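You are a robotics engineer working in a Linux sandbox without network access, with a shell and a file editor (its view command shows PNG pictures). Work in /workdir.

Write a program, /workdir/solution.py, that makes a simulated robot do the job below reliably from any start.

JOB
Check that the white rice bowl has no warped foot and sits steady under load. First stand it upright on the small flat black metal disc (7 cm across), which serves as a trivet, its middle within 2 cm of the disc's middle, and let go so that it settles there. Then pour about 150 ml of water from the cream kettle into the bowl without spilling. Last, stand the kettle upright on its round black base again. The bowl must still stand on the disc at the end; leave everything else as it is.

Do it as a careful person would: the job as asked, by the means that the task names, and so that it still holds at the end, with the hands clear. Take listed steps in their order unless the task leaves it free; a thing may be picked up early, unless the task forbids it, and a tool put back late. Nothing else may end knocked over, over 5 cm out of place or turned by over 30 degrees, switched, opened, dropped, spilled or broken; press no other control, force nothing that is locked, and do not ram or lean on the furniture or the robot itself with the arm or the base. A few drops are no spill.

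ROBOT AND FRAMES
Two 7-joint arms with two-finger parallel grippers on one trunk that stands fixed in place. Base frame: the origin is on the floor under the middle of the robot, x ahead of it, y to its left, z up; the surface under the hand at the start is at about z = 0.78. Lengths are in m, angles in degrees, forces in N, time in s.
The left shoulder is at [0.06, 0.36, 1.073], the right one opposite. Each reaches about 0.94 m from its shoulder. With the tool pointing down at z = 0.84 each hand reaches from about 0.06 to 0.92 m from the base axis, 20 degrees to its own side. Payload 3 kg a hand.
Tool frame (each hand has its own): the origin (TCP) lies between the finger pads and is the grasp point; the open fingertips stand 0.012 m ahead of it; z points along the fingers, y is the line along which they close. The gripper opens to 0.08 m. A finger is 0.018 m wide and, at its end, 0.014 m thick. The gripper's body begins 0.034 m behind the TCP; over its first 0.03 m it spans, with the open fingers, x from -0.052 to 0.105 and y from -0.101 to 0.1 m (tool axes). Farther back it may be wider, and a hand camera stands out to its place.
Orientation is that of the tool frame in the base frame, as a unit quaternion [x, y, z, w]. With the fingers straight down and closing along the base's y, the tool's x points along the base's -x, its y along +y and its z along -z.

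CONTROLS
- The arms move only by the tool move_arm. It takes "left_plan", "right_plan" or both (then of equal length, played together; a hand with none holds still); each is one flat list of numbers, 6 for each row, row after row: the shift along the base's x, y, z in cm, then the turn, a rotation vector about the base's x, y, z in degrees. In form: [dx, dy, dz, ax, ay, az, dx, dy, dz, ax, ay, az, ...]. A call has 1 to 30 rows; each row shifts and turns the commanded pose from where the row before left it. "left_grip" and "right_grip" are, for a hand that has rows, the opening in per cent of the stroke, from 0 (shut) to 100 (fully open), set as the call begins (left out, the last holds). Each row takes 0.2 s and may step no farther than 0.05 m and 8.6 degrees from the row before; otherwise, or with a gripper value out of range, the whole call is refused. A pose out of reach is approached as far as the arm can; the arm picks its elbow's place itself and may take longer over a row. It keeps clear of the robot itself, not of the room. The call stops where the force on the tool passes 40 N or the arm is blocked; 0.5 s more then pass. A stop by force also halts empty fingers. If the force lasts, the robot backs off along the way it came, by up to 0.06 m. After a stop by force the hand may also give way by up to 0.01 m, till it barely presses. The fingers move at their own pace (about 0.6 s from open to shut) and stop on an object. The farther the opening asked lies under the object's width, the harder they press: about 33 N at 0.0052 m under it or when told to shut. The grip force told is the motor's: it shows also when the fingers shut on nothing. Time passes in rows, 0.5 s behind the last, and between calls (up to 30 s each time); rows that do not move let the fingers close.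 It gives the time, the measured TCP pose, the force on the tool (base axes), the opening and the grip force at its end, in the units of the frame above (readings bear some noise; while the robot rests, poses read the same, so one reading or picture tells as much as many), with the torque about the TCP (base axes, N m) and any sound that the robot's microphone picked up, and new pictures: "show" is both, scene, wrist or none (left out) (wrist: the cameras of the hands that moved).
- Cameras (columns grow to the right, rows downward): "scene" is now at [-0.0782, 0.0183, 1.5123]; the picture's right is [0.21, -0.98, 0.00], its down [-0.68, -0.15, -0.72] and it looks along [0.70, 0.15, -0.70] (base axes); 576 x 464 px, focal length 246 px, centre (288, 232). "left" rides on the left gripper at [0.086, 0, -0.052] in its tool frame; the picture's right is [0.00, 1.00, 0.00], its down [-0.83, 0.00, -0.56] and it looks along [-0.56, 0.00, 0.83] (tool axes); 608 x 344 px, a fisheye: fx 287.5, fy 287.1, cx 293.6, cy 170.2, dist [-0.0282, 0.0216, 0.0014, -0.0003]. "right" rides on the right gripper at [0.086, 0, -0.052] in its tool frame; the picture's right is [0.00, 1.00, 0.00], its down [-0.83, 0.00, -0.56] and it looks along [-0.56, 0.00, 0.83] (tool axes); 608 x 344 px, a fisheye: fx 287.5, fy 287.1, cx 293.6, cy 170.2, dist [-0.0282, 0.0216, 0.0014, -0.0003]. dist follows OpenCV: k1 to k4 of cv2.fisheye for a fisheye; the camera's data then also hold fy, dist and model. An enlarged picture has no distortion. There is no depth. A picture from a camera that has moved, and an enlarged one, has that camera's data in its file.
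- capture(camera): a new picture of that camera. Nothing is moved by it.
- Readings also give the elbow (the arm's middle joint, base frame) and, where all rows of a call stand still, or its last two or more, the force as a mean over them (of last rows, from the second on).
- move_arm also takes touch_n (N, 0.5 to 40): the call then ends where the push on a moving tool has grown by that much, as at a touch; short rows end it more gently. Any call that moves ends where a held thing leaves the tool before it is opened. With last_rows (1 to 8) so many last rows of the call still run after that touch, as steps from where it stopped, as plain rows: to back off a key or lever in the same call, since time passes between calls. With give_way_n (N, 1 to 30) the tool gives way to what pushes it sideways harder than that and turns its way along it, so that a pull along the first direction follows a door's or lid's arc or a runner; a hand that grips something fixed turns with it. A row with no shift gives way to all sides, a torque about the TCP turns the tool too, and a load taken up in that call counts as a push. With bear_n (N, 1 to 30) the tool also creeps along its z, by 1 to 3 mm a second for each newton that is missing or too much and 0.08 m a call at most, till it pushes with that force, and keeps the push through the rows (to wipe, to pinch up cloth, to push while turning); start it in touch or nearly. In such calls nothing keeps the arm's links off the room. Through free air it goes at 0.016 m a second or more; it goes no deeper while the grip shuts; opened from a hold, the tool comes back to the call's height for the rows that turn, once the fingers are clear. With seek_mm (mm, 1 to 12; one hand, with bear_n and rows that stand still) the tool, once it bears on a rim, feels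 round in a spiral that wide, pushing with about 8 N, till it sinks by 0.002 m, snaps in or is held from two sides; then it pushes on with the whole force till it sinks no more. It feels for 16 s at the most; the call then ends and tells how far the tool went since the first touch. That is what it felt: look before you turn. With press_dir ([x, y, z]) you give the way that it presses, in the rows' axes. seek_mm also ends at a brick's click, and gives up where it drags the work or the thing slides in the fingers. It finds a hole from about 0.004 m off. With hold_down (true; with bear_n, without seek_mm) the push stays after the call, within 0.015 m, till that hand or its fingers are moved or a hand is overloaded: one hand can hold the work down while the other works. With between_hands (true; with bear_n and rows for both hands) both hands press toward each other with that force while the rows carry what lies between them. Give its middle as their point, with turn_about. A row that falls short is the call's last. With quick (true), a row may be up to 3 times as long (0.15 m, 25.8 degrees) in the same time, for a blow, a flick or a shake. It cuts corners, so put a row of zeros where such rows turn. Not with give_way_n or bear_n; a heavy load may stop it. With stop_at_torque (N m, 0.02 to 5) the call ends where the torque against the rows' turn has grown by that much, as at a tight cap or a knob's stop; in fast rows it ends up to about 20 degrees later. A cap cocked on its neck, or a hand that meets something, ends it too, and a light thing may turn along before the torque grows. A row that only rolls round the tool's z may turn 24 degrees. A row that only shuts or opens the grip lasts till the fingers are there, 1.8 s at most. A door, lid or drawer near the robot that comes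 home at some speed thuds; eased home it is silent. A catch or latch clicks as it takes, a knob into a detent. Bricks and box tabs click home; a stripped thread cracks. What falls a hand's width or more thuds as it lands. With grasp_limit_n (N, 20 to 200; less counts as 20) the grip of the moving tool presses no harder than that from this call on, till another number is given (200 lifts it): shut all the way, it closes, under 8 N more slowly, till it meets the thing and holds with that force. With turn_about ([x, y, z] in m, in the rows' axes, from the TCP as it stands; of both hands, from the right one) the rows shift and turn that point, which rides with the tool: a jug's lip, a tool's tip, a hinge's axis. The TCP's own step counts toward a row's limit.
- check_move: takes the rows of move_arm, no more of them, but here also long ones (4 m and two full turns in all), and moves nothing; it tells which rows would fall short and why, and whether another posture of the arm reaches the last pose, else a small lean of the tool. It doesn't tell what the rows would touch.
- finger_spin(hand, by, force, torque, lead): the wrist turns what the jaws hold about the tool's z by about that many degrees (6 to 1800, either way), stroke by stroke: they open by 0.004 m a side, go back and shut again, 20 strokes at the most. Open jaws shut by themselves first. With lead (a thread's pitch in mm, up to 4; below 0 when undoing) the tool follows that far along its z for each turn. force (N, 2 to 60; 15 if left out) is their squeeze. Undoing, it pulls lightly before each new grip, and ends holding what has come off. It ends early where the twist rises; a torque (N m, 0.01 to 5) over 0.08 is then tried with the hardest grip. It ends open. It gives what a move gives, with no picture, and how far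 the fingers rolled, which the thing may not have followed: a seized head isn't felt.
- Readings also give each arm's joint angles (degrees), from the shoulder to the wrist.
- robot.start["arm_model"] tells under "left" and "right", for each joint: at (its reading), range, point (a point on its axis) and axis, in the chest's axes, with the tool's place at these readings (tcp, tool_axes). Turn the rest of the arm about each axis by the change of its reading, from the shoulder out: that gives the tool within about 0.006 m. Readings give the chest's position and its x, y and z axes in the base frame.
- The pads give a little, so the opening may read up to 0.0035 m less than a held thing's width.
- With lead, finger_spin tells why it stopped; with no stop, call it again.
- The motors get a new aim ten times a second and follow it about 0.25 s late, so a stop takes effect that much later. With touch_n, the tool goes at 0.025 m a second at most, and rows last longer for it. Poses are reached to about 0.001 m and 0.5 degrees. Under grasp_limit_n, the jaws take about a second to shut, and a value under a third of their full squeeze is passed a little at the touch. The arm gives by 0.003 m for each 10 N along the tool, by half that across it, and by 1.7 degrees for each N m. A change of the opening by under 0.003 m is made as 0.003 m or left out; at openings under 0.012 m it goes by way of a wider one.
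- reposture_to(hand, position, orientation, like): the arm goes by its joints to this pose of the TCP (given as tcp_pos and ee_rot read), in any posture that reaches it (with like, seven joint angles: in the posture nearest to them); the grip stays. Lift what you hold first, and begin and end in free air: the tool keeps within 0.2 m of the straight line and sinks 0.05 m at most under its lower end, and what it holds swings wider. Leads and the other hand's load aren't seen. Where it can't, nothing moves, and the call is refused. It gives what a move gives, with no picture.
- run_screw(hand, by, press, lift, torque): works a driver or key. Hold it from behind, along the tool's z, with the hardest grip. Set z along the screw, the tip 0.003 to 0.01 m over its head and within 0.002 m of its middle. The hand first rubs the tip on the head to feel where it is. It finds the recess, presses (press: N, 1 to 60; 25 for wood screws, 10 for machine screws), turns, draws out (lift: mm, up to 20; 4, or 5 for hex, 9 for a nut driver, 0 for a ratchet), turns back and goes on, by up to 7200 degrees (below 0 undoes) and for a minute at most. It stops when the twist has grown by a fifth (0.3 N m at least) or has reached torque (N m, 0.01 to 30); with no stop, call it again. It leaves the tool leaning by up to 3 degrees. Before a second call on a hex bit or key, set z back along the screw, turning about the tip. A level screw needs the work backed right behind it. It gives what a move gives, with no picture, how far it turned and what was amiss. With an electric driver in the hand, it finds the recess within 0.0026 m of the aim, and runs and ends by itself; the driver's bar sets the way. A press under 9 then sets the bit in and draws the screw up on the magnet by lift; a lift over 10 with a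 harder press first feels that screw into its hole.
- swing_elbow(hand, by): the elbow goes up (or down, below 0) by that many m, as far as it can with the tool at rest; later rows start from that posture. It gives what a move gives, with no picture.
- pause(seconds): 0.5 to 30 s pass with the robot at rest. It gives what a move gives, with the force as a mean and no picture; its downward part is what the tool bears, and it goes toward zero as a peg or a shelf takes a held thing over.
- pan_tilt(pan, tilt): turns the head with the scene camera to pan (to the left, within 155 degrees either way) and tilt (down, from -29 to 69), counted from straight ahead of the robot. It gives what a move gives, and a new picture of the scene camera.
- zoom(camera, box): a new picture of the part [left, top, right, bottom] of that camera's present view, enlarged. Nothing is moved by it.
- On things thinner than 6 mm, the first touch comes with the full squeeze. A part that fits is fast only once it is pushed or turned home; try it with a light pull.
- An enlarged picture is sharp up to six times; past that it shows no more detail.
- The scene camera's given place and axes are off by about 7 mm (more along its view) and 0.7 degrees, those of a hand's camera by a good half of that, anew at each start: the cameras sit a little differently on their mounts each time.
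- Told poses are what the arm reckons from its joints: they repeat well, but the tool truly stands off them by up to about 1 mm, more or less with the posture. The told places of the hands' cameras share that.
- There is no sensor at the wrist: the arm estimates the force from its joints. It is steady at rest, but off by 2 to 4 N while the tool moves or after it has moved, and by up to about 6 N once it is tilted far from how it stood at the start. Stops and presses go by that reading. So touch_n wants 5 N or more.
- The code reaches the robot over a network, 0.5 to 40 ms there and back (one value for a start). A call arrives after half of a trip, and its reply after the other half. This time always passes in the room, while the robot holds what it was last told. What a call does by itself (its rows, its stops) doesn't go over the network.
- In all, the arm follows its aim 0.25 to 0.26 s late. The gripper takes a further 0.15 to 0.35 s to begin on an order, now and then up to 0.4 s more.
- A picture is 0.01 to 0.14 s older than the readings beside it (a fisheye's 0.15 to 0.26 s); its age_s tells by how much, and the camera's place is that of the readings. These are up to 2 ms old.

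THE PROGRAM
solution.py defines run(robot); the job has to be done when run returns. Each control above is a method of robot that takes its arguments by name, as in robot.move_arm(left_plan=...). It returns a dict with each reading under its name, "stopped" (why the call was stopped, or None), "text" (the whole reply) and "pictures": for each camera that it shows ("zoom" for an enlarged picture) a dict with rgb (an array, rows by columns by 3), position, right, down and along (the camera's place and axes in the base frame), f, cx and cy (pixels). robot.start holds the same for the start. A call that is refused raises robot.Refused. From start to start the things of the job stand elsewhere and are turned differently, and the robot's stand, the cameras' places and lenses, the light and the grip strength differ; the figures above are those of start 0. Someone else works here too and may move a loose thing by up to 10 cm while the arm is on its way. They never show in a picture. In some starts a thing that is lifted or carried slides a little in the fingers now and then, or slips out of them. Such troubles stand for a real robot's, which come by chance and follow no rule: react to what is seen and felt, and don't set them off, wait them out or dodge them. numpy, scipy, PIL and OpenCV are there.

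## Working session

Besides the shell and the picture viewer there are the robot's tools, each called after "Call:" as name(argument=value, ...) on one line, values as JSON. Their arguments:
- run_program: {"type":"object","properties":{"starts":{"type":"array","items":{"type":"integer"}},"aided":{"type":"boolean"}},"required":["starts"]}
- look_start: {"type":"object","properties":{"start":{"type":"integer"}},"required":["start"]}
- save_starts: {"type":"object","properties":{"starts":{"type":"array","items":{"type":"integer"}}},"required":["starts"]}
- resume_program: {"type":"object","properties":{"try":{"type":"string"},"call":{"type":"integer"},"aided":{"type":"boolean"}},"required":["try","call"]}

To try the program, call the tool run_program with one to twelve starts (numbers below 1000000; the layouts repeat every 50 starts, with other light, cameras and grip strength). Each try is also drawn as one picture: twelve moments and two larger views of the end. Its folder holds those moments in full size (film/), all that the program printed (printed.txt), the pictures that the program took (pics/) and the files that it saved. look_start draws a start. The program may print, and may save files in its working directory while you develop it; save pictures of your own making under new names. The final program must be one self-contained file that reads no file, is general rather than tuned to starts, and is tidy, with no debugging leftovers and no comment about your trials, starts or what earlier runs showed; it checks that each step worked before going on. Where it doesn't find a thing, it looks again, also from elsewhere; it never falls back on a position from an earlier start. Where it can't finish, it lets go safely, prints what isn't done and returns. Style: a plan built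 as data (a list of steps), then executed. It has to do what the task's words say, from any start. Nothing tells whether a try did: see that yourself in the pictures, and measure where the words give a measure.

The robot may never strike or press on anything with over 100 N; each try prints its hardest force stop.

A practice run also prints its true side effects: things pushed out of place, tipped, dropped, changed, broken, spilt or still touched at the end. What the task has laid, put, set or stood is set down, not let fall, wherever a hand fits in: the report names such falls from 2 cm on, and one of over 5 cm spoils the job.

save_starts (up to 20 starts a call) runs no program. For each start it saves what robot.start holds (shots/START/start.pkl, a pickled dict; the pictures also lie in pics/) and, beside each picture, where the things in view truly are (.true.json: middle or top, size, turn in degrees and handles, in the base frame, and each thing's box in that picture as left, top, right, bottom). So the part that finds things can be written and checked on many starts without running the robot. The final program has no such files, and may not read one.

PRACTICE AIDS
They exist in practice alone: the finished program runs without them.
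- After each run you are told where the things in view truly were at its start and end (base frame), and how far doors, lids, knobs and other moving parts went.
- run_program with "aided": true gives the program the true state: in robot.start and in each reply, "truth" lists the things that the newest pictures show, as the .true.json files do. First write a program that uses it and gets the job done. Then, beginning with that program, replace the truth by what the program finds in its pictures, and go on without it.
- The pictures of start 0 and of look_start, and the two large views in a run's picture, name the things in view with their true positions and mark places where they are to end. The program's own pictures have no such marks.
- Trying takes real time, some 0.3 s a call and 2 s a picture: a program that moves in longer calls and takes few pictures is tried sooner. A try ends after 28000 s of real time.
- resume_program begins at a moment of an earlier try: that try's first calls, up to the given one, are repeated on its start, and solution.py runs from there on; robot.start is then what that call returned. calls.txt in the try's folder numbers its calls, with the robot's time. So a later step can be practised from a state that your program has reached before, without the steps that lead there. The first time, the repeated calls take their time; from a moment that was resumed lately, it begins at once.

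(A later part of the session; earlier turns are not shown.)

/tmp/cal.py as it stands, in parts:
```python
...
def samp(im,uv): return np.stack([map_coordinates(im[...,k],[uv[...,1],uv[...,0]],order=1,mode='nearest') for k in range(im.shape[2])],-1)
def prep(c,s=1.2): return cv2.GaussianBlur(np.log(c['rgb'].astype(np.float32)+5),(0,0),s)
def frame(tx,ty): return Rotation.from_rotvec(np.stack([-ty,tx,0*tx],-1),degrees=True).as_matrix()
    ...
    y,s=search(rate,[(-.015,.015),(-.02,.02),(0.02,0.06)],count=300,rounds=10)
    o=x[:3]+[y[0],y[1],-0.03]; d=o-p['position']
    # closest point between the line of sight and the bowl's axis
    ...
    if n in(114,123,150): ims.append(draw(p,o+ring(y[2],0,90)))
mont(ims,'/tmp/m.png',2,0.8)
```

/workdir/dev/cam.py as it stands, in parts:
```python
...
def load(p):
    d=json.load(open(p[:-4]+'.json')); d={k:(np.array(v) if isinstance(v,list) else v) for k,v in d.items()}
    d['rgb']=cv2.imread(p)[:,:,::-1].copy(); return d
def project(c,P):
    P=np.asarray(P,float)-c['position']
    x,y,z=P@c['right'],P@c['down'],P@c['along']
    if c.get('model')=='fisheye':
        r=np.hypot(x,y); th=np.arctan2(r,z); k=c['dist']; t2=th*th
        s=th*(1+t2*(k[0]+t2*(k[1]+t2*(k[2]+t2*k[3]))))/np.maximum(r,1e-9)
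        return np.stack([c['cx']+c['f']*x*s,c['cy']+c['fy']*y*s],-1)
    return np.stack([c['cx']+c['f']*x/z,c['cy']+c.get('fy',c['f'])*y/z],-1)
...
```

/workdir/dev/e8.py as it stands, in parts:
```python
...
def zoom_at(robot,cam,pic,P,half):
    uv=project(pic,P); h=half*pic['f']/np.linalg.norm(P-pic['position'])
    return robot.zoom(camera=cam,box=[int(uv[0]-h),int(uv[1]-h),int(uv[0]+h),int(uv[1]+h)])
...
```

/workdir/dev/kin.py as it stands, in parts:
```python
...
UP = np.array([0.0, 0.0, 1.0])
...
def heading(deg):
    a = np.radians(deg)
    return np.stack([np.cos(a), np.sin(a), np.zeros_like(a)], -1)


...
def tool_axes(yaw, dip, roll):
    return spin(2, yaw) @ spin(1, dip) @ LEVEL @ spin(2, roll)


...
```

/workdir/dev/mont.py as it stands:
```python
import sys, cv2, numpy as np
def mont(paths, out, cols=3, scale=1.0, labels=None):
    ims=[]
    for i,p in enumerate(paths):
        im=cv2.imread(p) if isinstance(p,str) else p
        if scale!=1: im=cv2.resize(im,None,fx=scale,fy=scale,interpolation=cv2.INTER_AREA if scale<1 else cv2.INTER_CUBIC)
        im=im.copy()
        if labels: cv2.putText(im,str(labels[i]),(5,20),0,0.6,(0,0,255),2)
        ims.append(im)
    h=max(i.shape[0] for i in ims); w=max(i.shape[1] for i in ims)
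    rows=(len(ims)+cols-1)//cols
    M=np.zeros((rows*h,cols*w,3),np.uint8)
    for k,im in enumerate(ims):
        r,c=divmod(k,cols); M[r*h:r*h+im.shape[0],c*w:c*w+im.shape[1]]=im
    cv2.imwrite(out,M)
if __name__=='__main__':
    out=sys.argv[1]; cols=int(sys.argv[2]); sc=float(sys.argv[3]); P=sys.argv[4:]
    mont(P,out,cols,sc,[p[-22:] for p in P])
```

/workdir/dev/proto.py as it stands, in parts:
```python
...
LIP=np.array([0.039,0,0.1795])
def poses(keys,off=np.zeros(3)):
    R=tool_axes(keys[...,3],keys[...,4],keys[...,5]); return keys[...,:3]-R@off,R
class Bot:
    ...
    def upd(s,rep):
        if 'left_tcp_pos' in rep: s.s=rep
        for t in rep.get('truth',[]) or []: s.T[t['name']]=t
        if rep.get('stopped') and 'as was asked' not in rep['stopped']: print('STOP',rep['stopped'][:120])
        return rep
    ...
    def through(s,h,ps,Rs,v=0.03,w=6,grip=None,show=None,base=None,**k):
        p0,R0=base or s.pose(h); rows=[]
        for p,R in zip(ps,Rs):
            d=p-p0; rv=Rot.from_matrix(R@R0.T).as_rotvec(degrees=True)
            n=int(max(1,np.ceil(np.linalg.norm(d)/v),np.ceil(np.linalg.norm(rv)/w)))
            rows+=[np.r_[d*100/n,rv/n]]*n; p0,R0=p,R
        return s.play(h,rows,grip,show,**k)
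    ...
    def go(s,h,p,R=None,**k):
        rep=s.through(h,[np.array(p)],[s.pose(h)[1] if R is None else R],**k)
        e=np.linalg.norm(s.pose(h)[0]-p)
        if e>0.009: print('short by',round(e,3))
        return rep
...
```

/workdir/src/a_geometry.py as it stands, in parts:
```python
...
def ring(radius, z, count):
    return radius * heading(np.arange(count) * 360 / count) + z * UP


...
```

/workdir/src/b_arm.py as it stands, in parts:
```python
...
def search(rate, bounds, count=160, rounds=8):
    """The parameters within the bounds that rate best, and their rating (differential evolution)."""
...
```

```bash
cd /workdir && cat > /tmp/cal3.py <<'EOF'
exec(open('/tmp/cal.py').read().split("R='runs")[0])
import glob
fs=sorted(glob.glob('runs/016_start3/pics/*zoom.png'))[-20:]
C=[[load(f) for f in fs[4*i+1:4*i+4]] for i in range(5)]
cs=C[0]; ims=[prep(c,1.5) for c in cs]
def rate(x,y,z,tx,ty,r,ox,oy,oz,s=0.0008):
    F=frame(tx,ty); o=np.stack([x,y,z],-1)[:,None]; t=0
    for c,im in zip(cs,ims):
        off=(ox[:,None]*c['right']+oy[:,None]*c['down']+oz[:,None]*c['along'])[:,None]
        for dr in (0,-0.002):
            v=[samp(im,project(c,o-off+((r[:,None,None]+e+dr)*ring(1,0,90))@F.swapaxes(1,2))) for e in (-s,s)]
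            d=v[0]-v[1]; t=t+np.minimum(np.linalg.norm(d,axis=-1),0.1).mean(1)
    return t
b=[(0.478,0.488),(0.114,0.126),(0.855,0.865),(-6,6),(0,8),(0.062,0.068),(-.004,.004),(-.004,.004),(-.0001,.0001)]
x,s=search(lambda *a:rate(*a,s=0.002),b,count=200,rounds=40); print(x,s)
b=[(v-w,v+w) for v,w in zip(x,[.003,.003,.004,2,2,.002,.004,.004,.0001])]
x,s=search(rate,b,count=240,rounds=60); print(x,s)
F=frame(x[3:4],x[4:5])[0]
for c in sum(C,[]): c['position']=c['position']+x[6]*c['right']+x[7]*c['down']+x[8]*c['along']
out=[]
for c in cs:
    rr=np.arange(0.056,0.072,0.0002); P=x[:3]+(rr[:,None,None]*ring(1,0,1080))@F.T
    im=samp(c['rgb'][...,::-1].astype(float),project(c,P)); im=np.clip((im-im.mean())*4+128,0,255).astype(np.uint8); im[::10,::6]=(0,0,255); out.append(im)
row=[]
for k in range(1,5):
    ds=[prep(c,1.5)-r for c,r in zip(C[k],ims)]
    def prate(px,py,pz,r):
        t=0
        for c,im in zip(C[k],ds):
            a,b=[samp(im,project(c,np.stack([px,py,pz],-1)[:,None]+(r[:,None,None]+e)*ring(1,0,90)))[...,0] for e in(-0.0008,0.0008)]
            t=t+np.clip(b-a,-0.3,0.3).mean(1)
        return t
    y,s=search(prate,[(0.475,0.49),(0.11,0.125),(0.805,0.845),(0.025,0.056)],count=400,rounds=40); print('pool',y,s,'depth',x[2]-y[2])
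    im=C[k][1]['rgb'][...,::-1].copy()
    for u in project(C[k][1],y[:3]+ring(y[3],0,40)): cv2.circle(im,tuple(int(round(v)) for v in u),2,(0,0,255),-1)
    row.append(cv2.resize(im[60:-60,60:-60],(270,270),interpolation=cv2.INTER_AREA))
def brate(px,py,pz,r):
    t=0
    for c,im in zip(cs,[prep(c,2.5) for c in cs]):
        a,b=[samp(im,project(c,np.stack([px,py,pz],-1)[:,None]+((r[:,None,None]+e)*ring(1,0,90))@F.T))[...,0] for e in(-0.0012,0.0012)]
        t=t+np.clip(np.abs(b-a),0,0.03).mean(1)
    return t
y,s=search(brate,[(0.475,0.49),(0.11,0.125),(0.798,0.815),(0.018,0.03)],count=300,rounds=30); print('bottom',y,s,'depth',x[2]-y[2])
cv2.imwrite('/tmp/m.png',np.vstack(out+[np.hstack(row)]))
EOF
python3 /tmp/cal3.py
```

```text
[ 0.4818  0.1194  0.8552 -3.4392  5.877   0.0662  0.0004 -0.0025  0.0001] 0.5807146
[ 0.4823  0.1192  0.8574 -2.0972  4.2765  0.0659  0.0016 -0.0017  0.0002] 0.5565153
pool [0.4829 0.1183 0.8138 0.0352] 0.86515546 depth 0.04359542487907231
pool [0.4828 0.1202 0.8261 0.0471] 0.88827 depth 0.0313221141184713
pool [0.4826 0.1203 0.8311 0.0519] 0.8557949 depth 0.0262929501049326
pool [0.4828 0.1193 0.8376 0.0552] 0.8925494 depth 0.019800363145772604
bottom [0.4839 0.1145 0.8088 0.028 ] 0.07605078 depth 0.0486108332317422
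```

View /tmp/m.png

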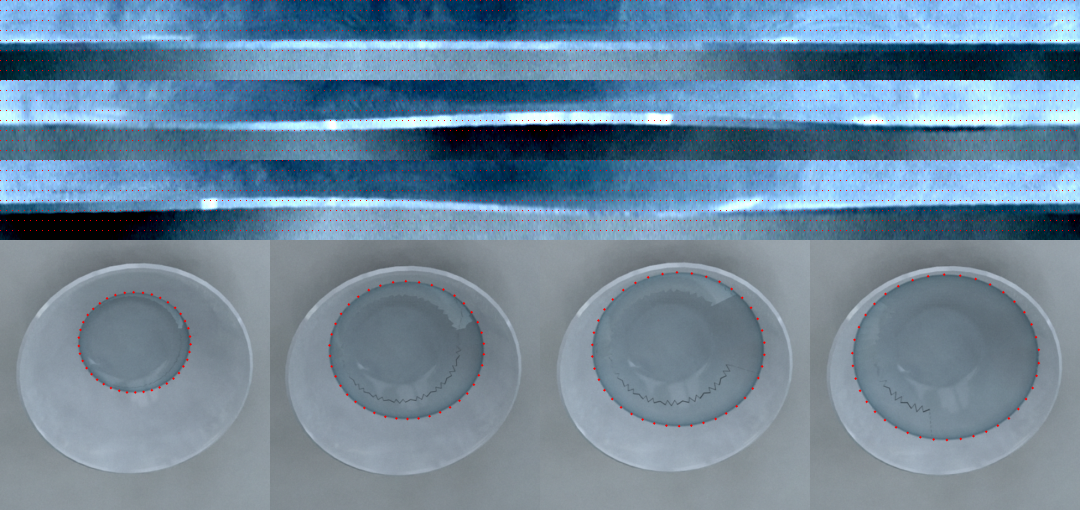

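```bash
cd /workdir && cat > dev/e9.py <<'EOF'
def run(robot):
    robot.start['arm_model']=pickle.load(open('/workdir/shots/3/start.pkl','rb'))['arm_model']
    b=Bot(robot); h='right'
    B=np.array([0.483,0.117,0.83])
    arr=lambda p:{k:(np.array(v) if isinstance(v,list) else v) for k,v in p.items()}
    sc=arr(robot.capture(camera='scene')['pictures']['scene'])
    py=70; P=np.array([B[0],B[1],0.89])-0.045*heading(py)
    def weigh(n):
        w=[]
        for i in range(n):
            b.through(h,*poses(np.array([[*(P+[0,-0.1,0.1]),py,50,0],[*(P+[0,-0.18,0.15]),py,40,0]]),LIP),w=3,v=0.02)
            w.append(b.upd(robot.pause(seconds=2))['right_mean force'][2])
        print('weigh',w,b.s['right_mean force'])
    weigh(6); zoom_at(robot,'scene',sc,B+0.02*UP,0.1)
    b.through(h,*poses(np.array([[*P,py,60,0],[*P,py,79,0]]),LIP),w=2,v=0.02)
    for dip in np.arange(80,87.1,1):
        rep=b.through(h,*poses(np.array([[*P,py,dip,0]]),LIP),w=2,v=0.02); t0=rep['t']
        log=[rep['right_ft_force'][2]]
        for s in (0.5,0.5,0.5,0.5,1.5,1.5,2.5):
            rep=b.upd(robot.pause(seconds=s)); log.append(rep['right_mean force'][2])
        print(dip,np.round((np.array(log)-log[-1])*102),round(rep['t']-t0,1))
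    robot.pause(seconds=4)
    b.through(h,*poses(np.array([[*P,py,60,0]]),LIP),w=3,v=0.02)
    weigh(4); zoom_at(robot,'scene',sc,B+0.02*UP,0.1)
    R=tool_axes(-80,122,180); view=R@np.array([-0.56,0,0.83]); b.go('left',B+0.02*UP-view*0.3-R@np.array([0.086,0,-0.052]),R); robot.pause(seconds=1); robot.zoom(camera='left',box=[208,85,380,257])
EOF
cat dev/kin.py dev/proto.py dev/e6.py dev/e8.py dev/e9.py > solution.py
```

```text
(no output)
```

Call:
resume_program(try="011_start3", call=82)

```text
start 3: the program ran to its end; ended at 296 s after 93 calls; force stops 0; side effects: kettle tipped; kettle is still touched; picture: runs/017_start3/film.png
truly, at the start (base frame, m): rice bowl middle [0.621, 0.127, 0.812], turned 157.0 degrees; burner cap middle [0.481, 0.113, 0.788], turned -179.0 degrees; kettle middle [0.79, -0.097, 0.894], turned -90.0 degrees; kettle lid middle [0.791, -0.069, 0.995], turned to -0.0 degrees (shut 0.0, open 82.0); microwave power dial middle [0.59, 0.547, 0.974], turned to 180.0 degrees (shut 0.0, open 180.0); kettle switch middle [0.693, -0.121, 0.818], turned to -0.0 degrees (shut 0.0, open 14.0); sponge middle [0.53, -0.3, 0.795]; microwave timer dial middle [0.59, 0.547, 0.877], turned to -0.0 degrees (shut 0.0, open 300.0); mug middle [0.713, 0.418, 0.828], turned -80.0 degrees; urn lid middle [0.691, -0.56, 1.187], turned -90.0 degrees; urn tap lever middle [0.535, -0.56, 0.953], turned to 0.0 degrees (shut 0.0, open 60.0); kettle base middle [0.79, -0.066, 0.791], turned -90.0 degrees; urn heat dial middle [0.582, -0.5, 0.831], turned to 180.0 degrees (shut 180.0, open 0.0); mug middle [0.846, 0.293, 0.828], turned -103.0 degrees
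truly, at the end (base frame, m): rice bowl middle [0.483, 0.118, 0.828], turned 160.0 degrees; burner cap middle [0.481, 0.113, 0.788], turned -179.0 degrees; kettle middle [0.418, -0.236, 1.041], turned -108.0 degrees; kettle base top [0.79, -0.066, 0.797], turned 0.0 degrees; kettle lid middle [0.447, -0.156, 1.102], turned to -0.0 degrees (shut 0.0, open 82.0); kettle switch middle [0.305, -0.268, 0.999], turned to -0.0 degrees (shut 0.0, open 14.0); sponge middle [0.53, -0.3, 0.795]; urn tap lever middle [0.535, -0.56, 0.953], turned to 0.0 degrees (shut 0.0, open 60.0); urn lid middle [0.691, -0.56, 1.187], turned -90.0 degrees; urn heat dial middle [0.582, -0.5, 0.831], turned to 180.0 degrees (shut 180.0, open 0.0); kettle base middle [0.79, -0.066, 0.791], turned -90.0 degrees; mug middle [0.851, 0.167, 0.828], turned -86.0 degrees
truly, parts that move: kettle lid turns from 0 (shut) to 82 (open) degrees: -0 at the start, -0 to -0 on the way, -0 at the end; microwave power dial turns from 0 (shut) to 180 (open) degrees: 180 at the start, 180 to 180 on the way, 180 at the end; kettle switch turns from 0 (shut) to 14 (open) degrees: -0 at the start, -0 to -0 on the way, -0 at the end; microwave timer dial turns from 0 (shut) to 300 (open) degrees: -0 at the start, -0 to -0 on the way, -0 at the end; urn tap lever turns from 0 (shut) to 60 (open) degrees: 0 at the start, 0 to 0 on the way, 0 at the end; urn heat dial turns from 180 (shut) to 0 (open) degrees: 180 at the start, 180 to 180 on the way, 180 at the end
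weigh [-15.53, -13.93, -14.05, -13.58, -12.66, -14.55] [-1.1, 0.83, -14.55]
80.0 [-33.  -6.  -6.  -5.  -4.  -4.  -1.   0.] 11.1
81.0 [-21. -14. -12. -11.  -8.  -6.  -2.   0.] 11.2
82.0 [-56. -15.  -8.  -6.  -4.  -1.  -2.   0.] 11.1
83.0 [-65. -16. -10.  -9.  -7.  -4.  -3.   0.] 11.2
84.0 [-45. -27. -20. -18. -14.  -9.  -5.   0.] 11.1
85.0 [242.  -4. -19. -13.  -8.  -5.  -2.   0.] 11.2
86.0 [-26.  -8.  -7.  -5.  -2.  -1.   1.   0.] 11.1
87.0 [-17.  -3.  -1.   0.   0.   0.   0.   0.] 11.1
weigh [-11.8, -13.71, -11.53, -12.12] [-0.47, 1.64, -12.12]
```

```bash
cd /workdir && R=runs/017_start3/pics; ls $R/*zoom*.png | tail -3; python3 dev/mont.py /tmp/m.png 3 0.75 $(ls $R/*zoom*.png | tail -3); cat > /tmp/c4.py <<'EOF'
exec(open('/tmp/cal.py').read().split("R='runs")[0])
import glob
def r_of(f):
    c=load(f); im=prep(c,1.5)
    def prate(px,py,r):
        z=0.8574-np.interp(r,[0.0352,0.0471,0.0519,0.0552,0.058],[0.0436,0.0313,0.0263,0.0198,0.012])
        a,b=[samp(im,project(c,np.stack([px,py,z],-1)[:,None]+(r[:,None,None]+e)*ring(1,0,90)))[...,0] for e in(-0.0008,0.0008)]
        return np.clip(b-a,-0.3,0.3).mean(1)
    return search(prate,[(0.475,0.49),(0.11,0.128),(0.035,0.058)],count=400,rounds=30)
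fs=sorted(glob.glob('runs/016_start3/pics/*zoom.png'))[-20:]
for k in (2,3,4): print(r_of(fs[4*k+1]))
print(r_of(sorted(glob.glob('runs/017_start3/pics/*zoom.png'))[-1]))
EOF
python3 /tmp/c4.py
```

```text
runs/017_start3/pics/123_zoom.png
runs/017_start3/pics/209_zoom.png
runs/017_start3/pics/213_zoom.png
(array([0.4815, 0.1184, 0.047 ]), np.float32(0.29992867))
(array([0.4813, 0.1184, 0.0519]), np.float32(0.29951012))
(array([0.4815, 0.1174, 0.0552]), np.float32(0.29999995))
(array([0.4815, 0.1189, 0.0522]), np.float32(0.29825464))
```

View /tmp/m.png

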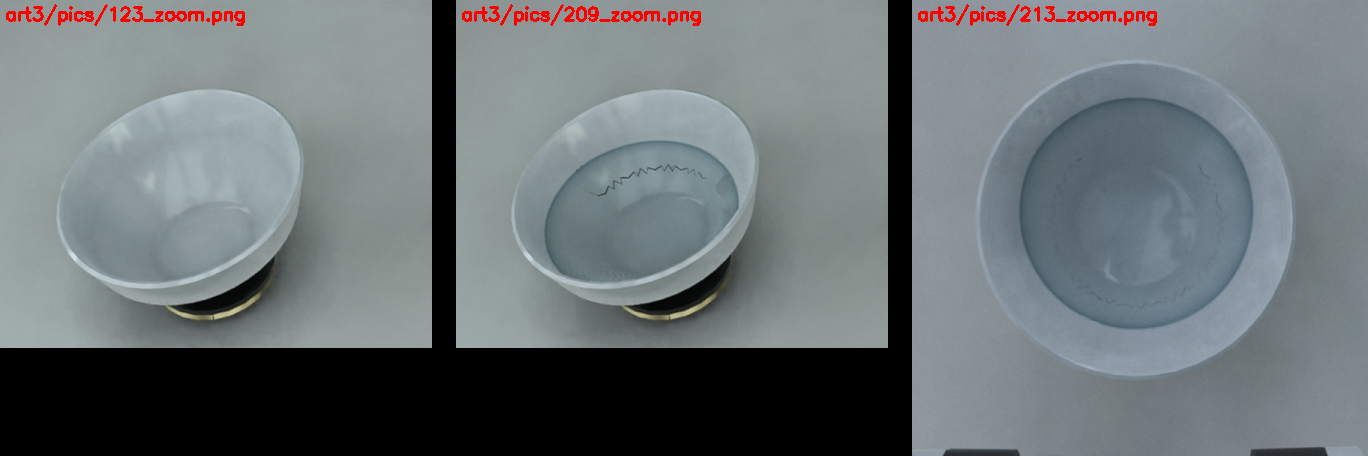

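```bash
cd /workdir && ls && cat src/a_geometry.py && cat src/b_arm.py
```

```text
dev
pics
runs
shots
solution.py
src
start0
"""Stand the rice bowl on the trivet, pour 150 ml of water into it, put the kettle back.

Lengths are in m and angles in degrees, in the base frame unless a tool frame is named.
A pose is a pair (position, rotation matrix); most helpers also take stacks of them.
"""
import cv2
import numpy as np
from scipy.optimize import least_squares
from scipy.spatial.transform import Rotation

TABLE = 0.78
UP = np.array([0.0, 0.0, 1.0])
HANDS = ("left", "right")
SIDE = {"left": 1, "right": -1}
CAMERA = np.array([0.086, 0.0, -0.052])         # hand camera, tool frame
CAMERA_VIEW = np.array([-0.562, 0.0, 0.827])

BOWL_RADIUS, BOWL_HEIGHT = 0.065, 0.063
PINCH_RADIUS, PINCH_HEIGHT, PINCH_DIP = 0.0585, 0.049, 73
DISC_RADIUS, DISC_HEIGHT = 0.035, 0.0165
SEAT = TABLE + 0.016                            # height of the kettle's foot on its base
KNOB_OUT, KNOB_HEIGHT = 0.013, 0.224            # from the middle of the kettle's foot
HOOK_OUT, HOOK_HEIGHT = 0.102, 0.145
POURING_LIP = np.array([0.064, 0.0, 0.176])     # lip of the hooked, tilted kettle, tool frame
LAST_DIP = 96


class Trouble(Exception):
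    """A step cannot be finished."""


# ---------------------------------------------------------------- geometry

def heading(angle):
    a = np.radians(angle)
    return np.stack([np.cos(a), np.sin(a), np.zeros_like(a)], -1)


def bearing(v):
    return np.degrees(np.arctan2(v[..., 1], v[..., 0]))


def wrap(angle):
    return (angle + 180) % 360 - 180


def spin(axis, angle):
    a = np.radians(angle)
    i, j = (axis + 1) % 3, (axis + 2) % 3
    R = np.zeros(np.shape(a) + (3, 3))
    R[..., axis, axis] = 1
    R[..., i, i] = R[..., j, j] = np.cos(a)
    R[..., j, i], R[..., i, j] = np.sin(a), -np.sin(a)
    return R


def tool_axes(yaw, dip, roll=0):
    """Fingers toward yaw and dip below level; at roll 0 the camera is on top."""
    level = np.array([[0.0, 0.0, 1.0], [0.0, -1.0, 0.0], [1.0, 0.0, 0.0]])
    return spin(2, yaw) @ spin(1, dip) @ level @ spin(2, roll)


def at_height(place, z):
    return np.array([place[0], place[1], z])


def raised(pose, by):
    return pose[0] + by * UP, pose[1]


def backed(pose, by):
    return pose[0] - by * pose[1][..., 2], pose[1]


def ring(radius, z, count):
    return radius * heading(np.arange(count) * 360 / count) + z * UP


def view_pose(target, distance, yaw, dip, roll=0):
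    """The tool pose whose camera looks straight at the target from that distance."""
    R = tool_axes(yaw, dip, roll)
    return target - np.asarray(distance)[..., None] * (R @ CAMERA_VIEW) - R @ CAMERA, R


def pinch_pose(foot, yaw, roll):
    """Fingers astride the wall of a bowl, on the side opposite yaw."""
    return foot + PINCH_HEIGHT * UP - PINCH_RADIUS * heading(yaw), tool_axes(yaw, PINCH_DIP, roll)


def knob_pose(foot, spout, yaw, dip):
    """Fingers round the lid's knob of a kettle whose spout points that way."""
    return foot + KNOB_HEIGHT * UP + KNOB_OUT * heading(spout), tool_axes(yaw, dip, 180)


def hook_pose(foot, spout):
    """Level fingers that shut round the handle, with its bar caught behind the pads."""
    return foot + HOOK_HEIGHT * UP - HOOK_OUT * heading(spout), tool_axes(spout, 0)


def pour_pose(bowl, yaw, dip):
    """The lip a little short of the bowl's middle, as low as the kettle's foot allows."""
    R = tool_axes(yaw, dip)
    z = TABLE + np.interp(dip, [40, 55, 70, 80], [0.24, 0.195, 0.145, 0.115])
    return at_height(bowl, z) - 0.02 * heading(yaw) - R @ POURING_LIP, R


# ---------------------------------------------------------------- arm model and route planning

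def rods(*parts):
    """Balls (centres, radii) along rods given as (one end, other end, radius, count)."""
    centres = [a + (b - a) * s for a, b, _, n in parts for s in np.linspace(0, 1, n)]
    return np.stack(centres, -2), np.array([r for _, _, r, n in parts for _ in range(n)])


def tool_rods(*parts):
    return rods(*[(np.array(a), np.array(b), r, n) for a, b, r, n in parts])


GRIPPER = (((0, 0, -0.215), (0, 0, -0.11), 0.05, 3), ((-0.05, 0, -0.125), (0.05, 0, -0.125), 0.04, 2),
           ((0, -0.075, -0.066), (0, 0.075, -0.066), 0.034, 5), ((0.09, 0, -0.06), (0.09, 0, -0.06), 0.028, 1))
PALM = tool_rods(*GRIPPER)
OPEN_HAND = tool_rods(*GRIPPER, ((0, -0.04, -0.005), (0, 0.04, -0.005), 0.018, 2))
KETTLE_IN_HAND = tool_rods(*GRIPPER, ((-0.075, 0, 0.1), (-0.02, 0, 0.1), 0.072, 2),
                           *[((-0.135, y, 0.1 + z), (0.03, 0.75 * y, 0.1 + 0.75 * z), 0.02, 2)
                             for y, z, _ in ring(0.065, 0, 6)], ((-0.13, -0.09, 0.05), (0.06, 0, 0.113), 0.02, 2))


class Arm:
    """Kinematics of one arm, for many postures (rad) at once."""

    def __init__(self, start, hand):
        model = start["arm_model"][hand]
        chest, origin = np.array(start["chest axes"]).T, np.array(start["chest position"])
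        axes = np.array(model["axis"]) @ chest.T
        self.hand = hand
        self.zero = np.radians(model["at"])
        self.low, self.high = np.radians(model["range"]).T
        self.low[[3, 5]] = np.radians([24, -5])     # short of a straight elbow and a straight wrist
        self.points = np.array(model["point"]) @ chest.T + origin
        self.axes = axes / np.linalg.norm(axes, axis=1, keepdims=True)
        self.tcp = np.array(model["tcp"]) @ chest.T + origin
        self.tool = Rotation.from_matrix(chest @ np.array(model["tool_axes"]).T).as_matrix()

    def forward(self, q):
        """The tool's pose, and a point and the direction of each joint's axis."""
        R, shift = np.eye(3), np.zeros(q.shape[:-1] + (3,))
        points, axes = [], []
        for i, (point, axis) in enumerate(zip(self.points, self.axes)):
            points.append(R @ point + shift)
            K, turn = np.cross(np.eye(3), axis), (q[..., i] - self.zero[i])[..., None, None]
            R = R @ (np.eye(3) + np.sin(turn) * K + (1 - np.cos(turn)) * (K @ K))
            shift = points[-1] - R @ point
            axes.append(R @ axis)
        return R @ self.tcp + shift, R @ self.tool, np.stack(points, -2), np.stack(axes, -2)

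    def toward(self, q, p, R):
        """One least-motion step toward the pose, and how far off the tool was before it."""
        tcp, tool, points, axes = self.forward(q)
        error = np.concatenate([p - tcp, 0.3 * Rotation.from_matrix(R @ tool.swapaxes(1, 2)).as_rotvec()], 1)
        J = np.concatenate([np.cross(axes, tcp[:, None] - points), 0.3 * axes], 2)
        step = (J @ np.linalg.solve(J.swapaxes(1, 2) @ J + 2e-5 * np.eye(6), error[..., None]))[..., 0]
        step *= np.minimum(1, 0.4 / (np.abs(step).max(1, keepdims=True) + 1e-9))
        return np.clip(q + step, self.low, self.high), np.linalg.norm(error, axis=1)

    def glide(self, q, pose, steps):
        """The postures along a straight move to the pose, and the worst miss on the way."""
        p0, R0 = self.forward(q)[:2]
        turn = Rotation.from_matrix(pose[1] @ R0.swapaxes(1, 2)).as_rotvec()
        track, miss = [q], np.zeros(len(q))
        for s in np.arange(1, steps + 1) / steps:
            p, R = p0 + s * (pose[0] - p0), Rotation.from_rotvec(s * turn).as_matrix() @ R0
            for _ in range(3):
                q, error = self.toward(q, p, R)
            track.append(q)
            miss = np.maximum(miss, error)
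        return np.array(track), miss

    def balls(self, q, shape=OPEN_HAND):
        """Balls that cover the arm from the elbow on, then the given shape in its tool frame."""
        tcp, tool, points, axes = self.forward(q)
        elbow, hinge, wrist = points[..., 3, :], axes[..., 3, :], points[..., 5, :]
        fore = axes[..., 4, :] * np.sign(((wrist - elbow) * axes[..., 4, :]).sum(-1, keepdims=True))
        bulge = -SIDE[self.hand] * axes[..., 5, :]
        centres, radii = rods((points[..., 2, :], elbow, 0.075, 1),
                              (elbow - 0.05 * hinge, elbow + 0.05 * hinge, 0.075, 2),
                              (wrist - 0.36 * fore, wrist - 0.18 * fore, 0.065, 3),
                              (wrist - 0.18 * fore + 0.05 * bulge, wrist + 0.075 * bulge, 0.055, 4),
                              (wrist, wrist, 0.06, 1))
        held = tcp[..., None, :] + shape[0] @ tool.swapaxes(-1, -2)
        return np.concatenate([centres, held], -2), np.concatenate([radii, shape[1]])


def post(place, radius, top):
    """Distance function of an upright cylinder."""
    def distance(points):
        out, over = np.hypot(points[..., 0] - place[0], points[..., 1] - place[1]) - radius, points[..., 2] - top
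        return np.where((out > 0) & (over > 0), np.hypot(out, over), np.maximum(out, over))
    return distance


def block(low, high):
    """Distance function of a box."""
    def distance(points):
        out = np.maximum(np.array(low) - points, points - np.array(high))
        return np.linalg.norm(np.maximum(out, 0), axis=-1) + np.minimum(out.max(-1), 0)
    return distance


def cluster(balls):
    """Distance function of a set of balls."""
    centres, radii = balls[0].reshape(-1, 3), np.resize(balls[1], balls[0].size // 3)

    def distance(points):
        squares = (points ** 2).sum(-1)[..., None] + (centres ** 2).sum(-1) - 2 * points @ centres.T
        return (np.sqrt(np.maximum(squares, 0)) - radii).min(-1)
    return distance


KEEP_OUT = (block((0.24, -2, 0), (2, 2, TABLE - 0.01)),       # the counter
            block((0.98, -2, 0), (2, 2, 3)),                  # the wall behind it
            block((0.66, 0.2, 0), (2, 2, TABLE + 0.06)),      # crockery along its back
            block((0.24, 0.58, 0), (2, 2, TABLE + 0.06)),     # its cluttered left end
            block((0.62, 0.5, 0), (2, 2, TABLE + 0.28)),
            post((-0.15, 0.0), 0.1, 2.0))                     # the robot's own neck


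class Trial:
    """Many variants of one arm's route, simulated side by side. Margins are in m."""

    def __init__(self, arm, q, count):
        self.arm, self.q = arm, np.tile(q, (count, 1))
        self.margin, self.effort = np.full(count, 0.05), np.zeros(count)
        self.tracks = []

    def through(self, poses, obstacles, shape=OPEN_HAND, steps=5):
        arm = self.arm
        for pose in poses:
            track, miss = arm.glide(self.q, pose, steps)
            centres, radii = arm.balls(track[1:], shape)
            gaps = [(distance(centres) - radii).min((0, 2)) for distance in obstacles]
            own = post(arm.points[1], 0.08, arm.points[1][2] + 0.09)(centres[:, :, 8:]) - radii[8:]
            room = np.minimum(track[1:] - arm.low, arm.high - track[1:]).min((0, 2))
            jumps = np.abs(np.diff(track, axis=0))
            limits = [own.min((0, 2)), room / 7, (0.6 - jumps.max((0, 2))) / 4, 0.06 - 20 * miss]
            self.margin = np.min([self.margin] + gaps + limits, 0)
            self.effort += np.linalg.norm(jumps, axis=2).sum(0)
            self.q = track[-1]
            self.tracks.append(track)
        return self

    def score(self):
        return self.margin - 0.001 * self.effort


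def search(rate, bounds, count=160, rounds=8):
    """The parameters within the bounds that rate best, and their rating (differential evolution)."""
    random = np.random.default_rng(0)
    low, high = np.array(bounds, float).T
    x = random.uniform(low, high, (3 * count, len(low)))
    scores = rate(*x.T)
    for k in range(rounds):
        elite = np.argsort(-scores)[:count // 6]
        a, b, c = x[random.choice(elite, (3, count))]
        new = np.clip(a + 0.6 * (b - c) + random.normal(0, 0.04 * 0.75 ** k, a.shape) * (high - low), low, high)
        x, scores = np.vstack([x[elite], new]), np.concatenate([scores[elite], rate(*new.T)])
    return x[scores.argmax()], scores.max()
```

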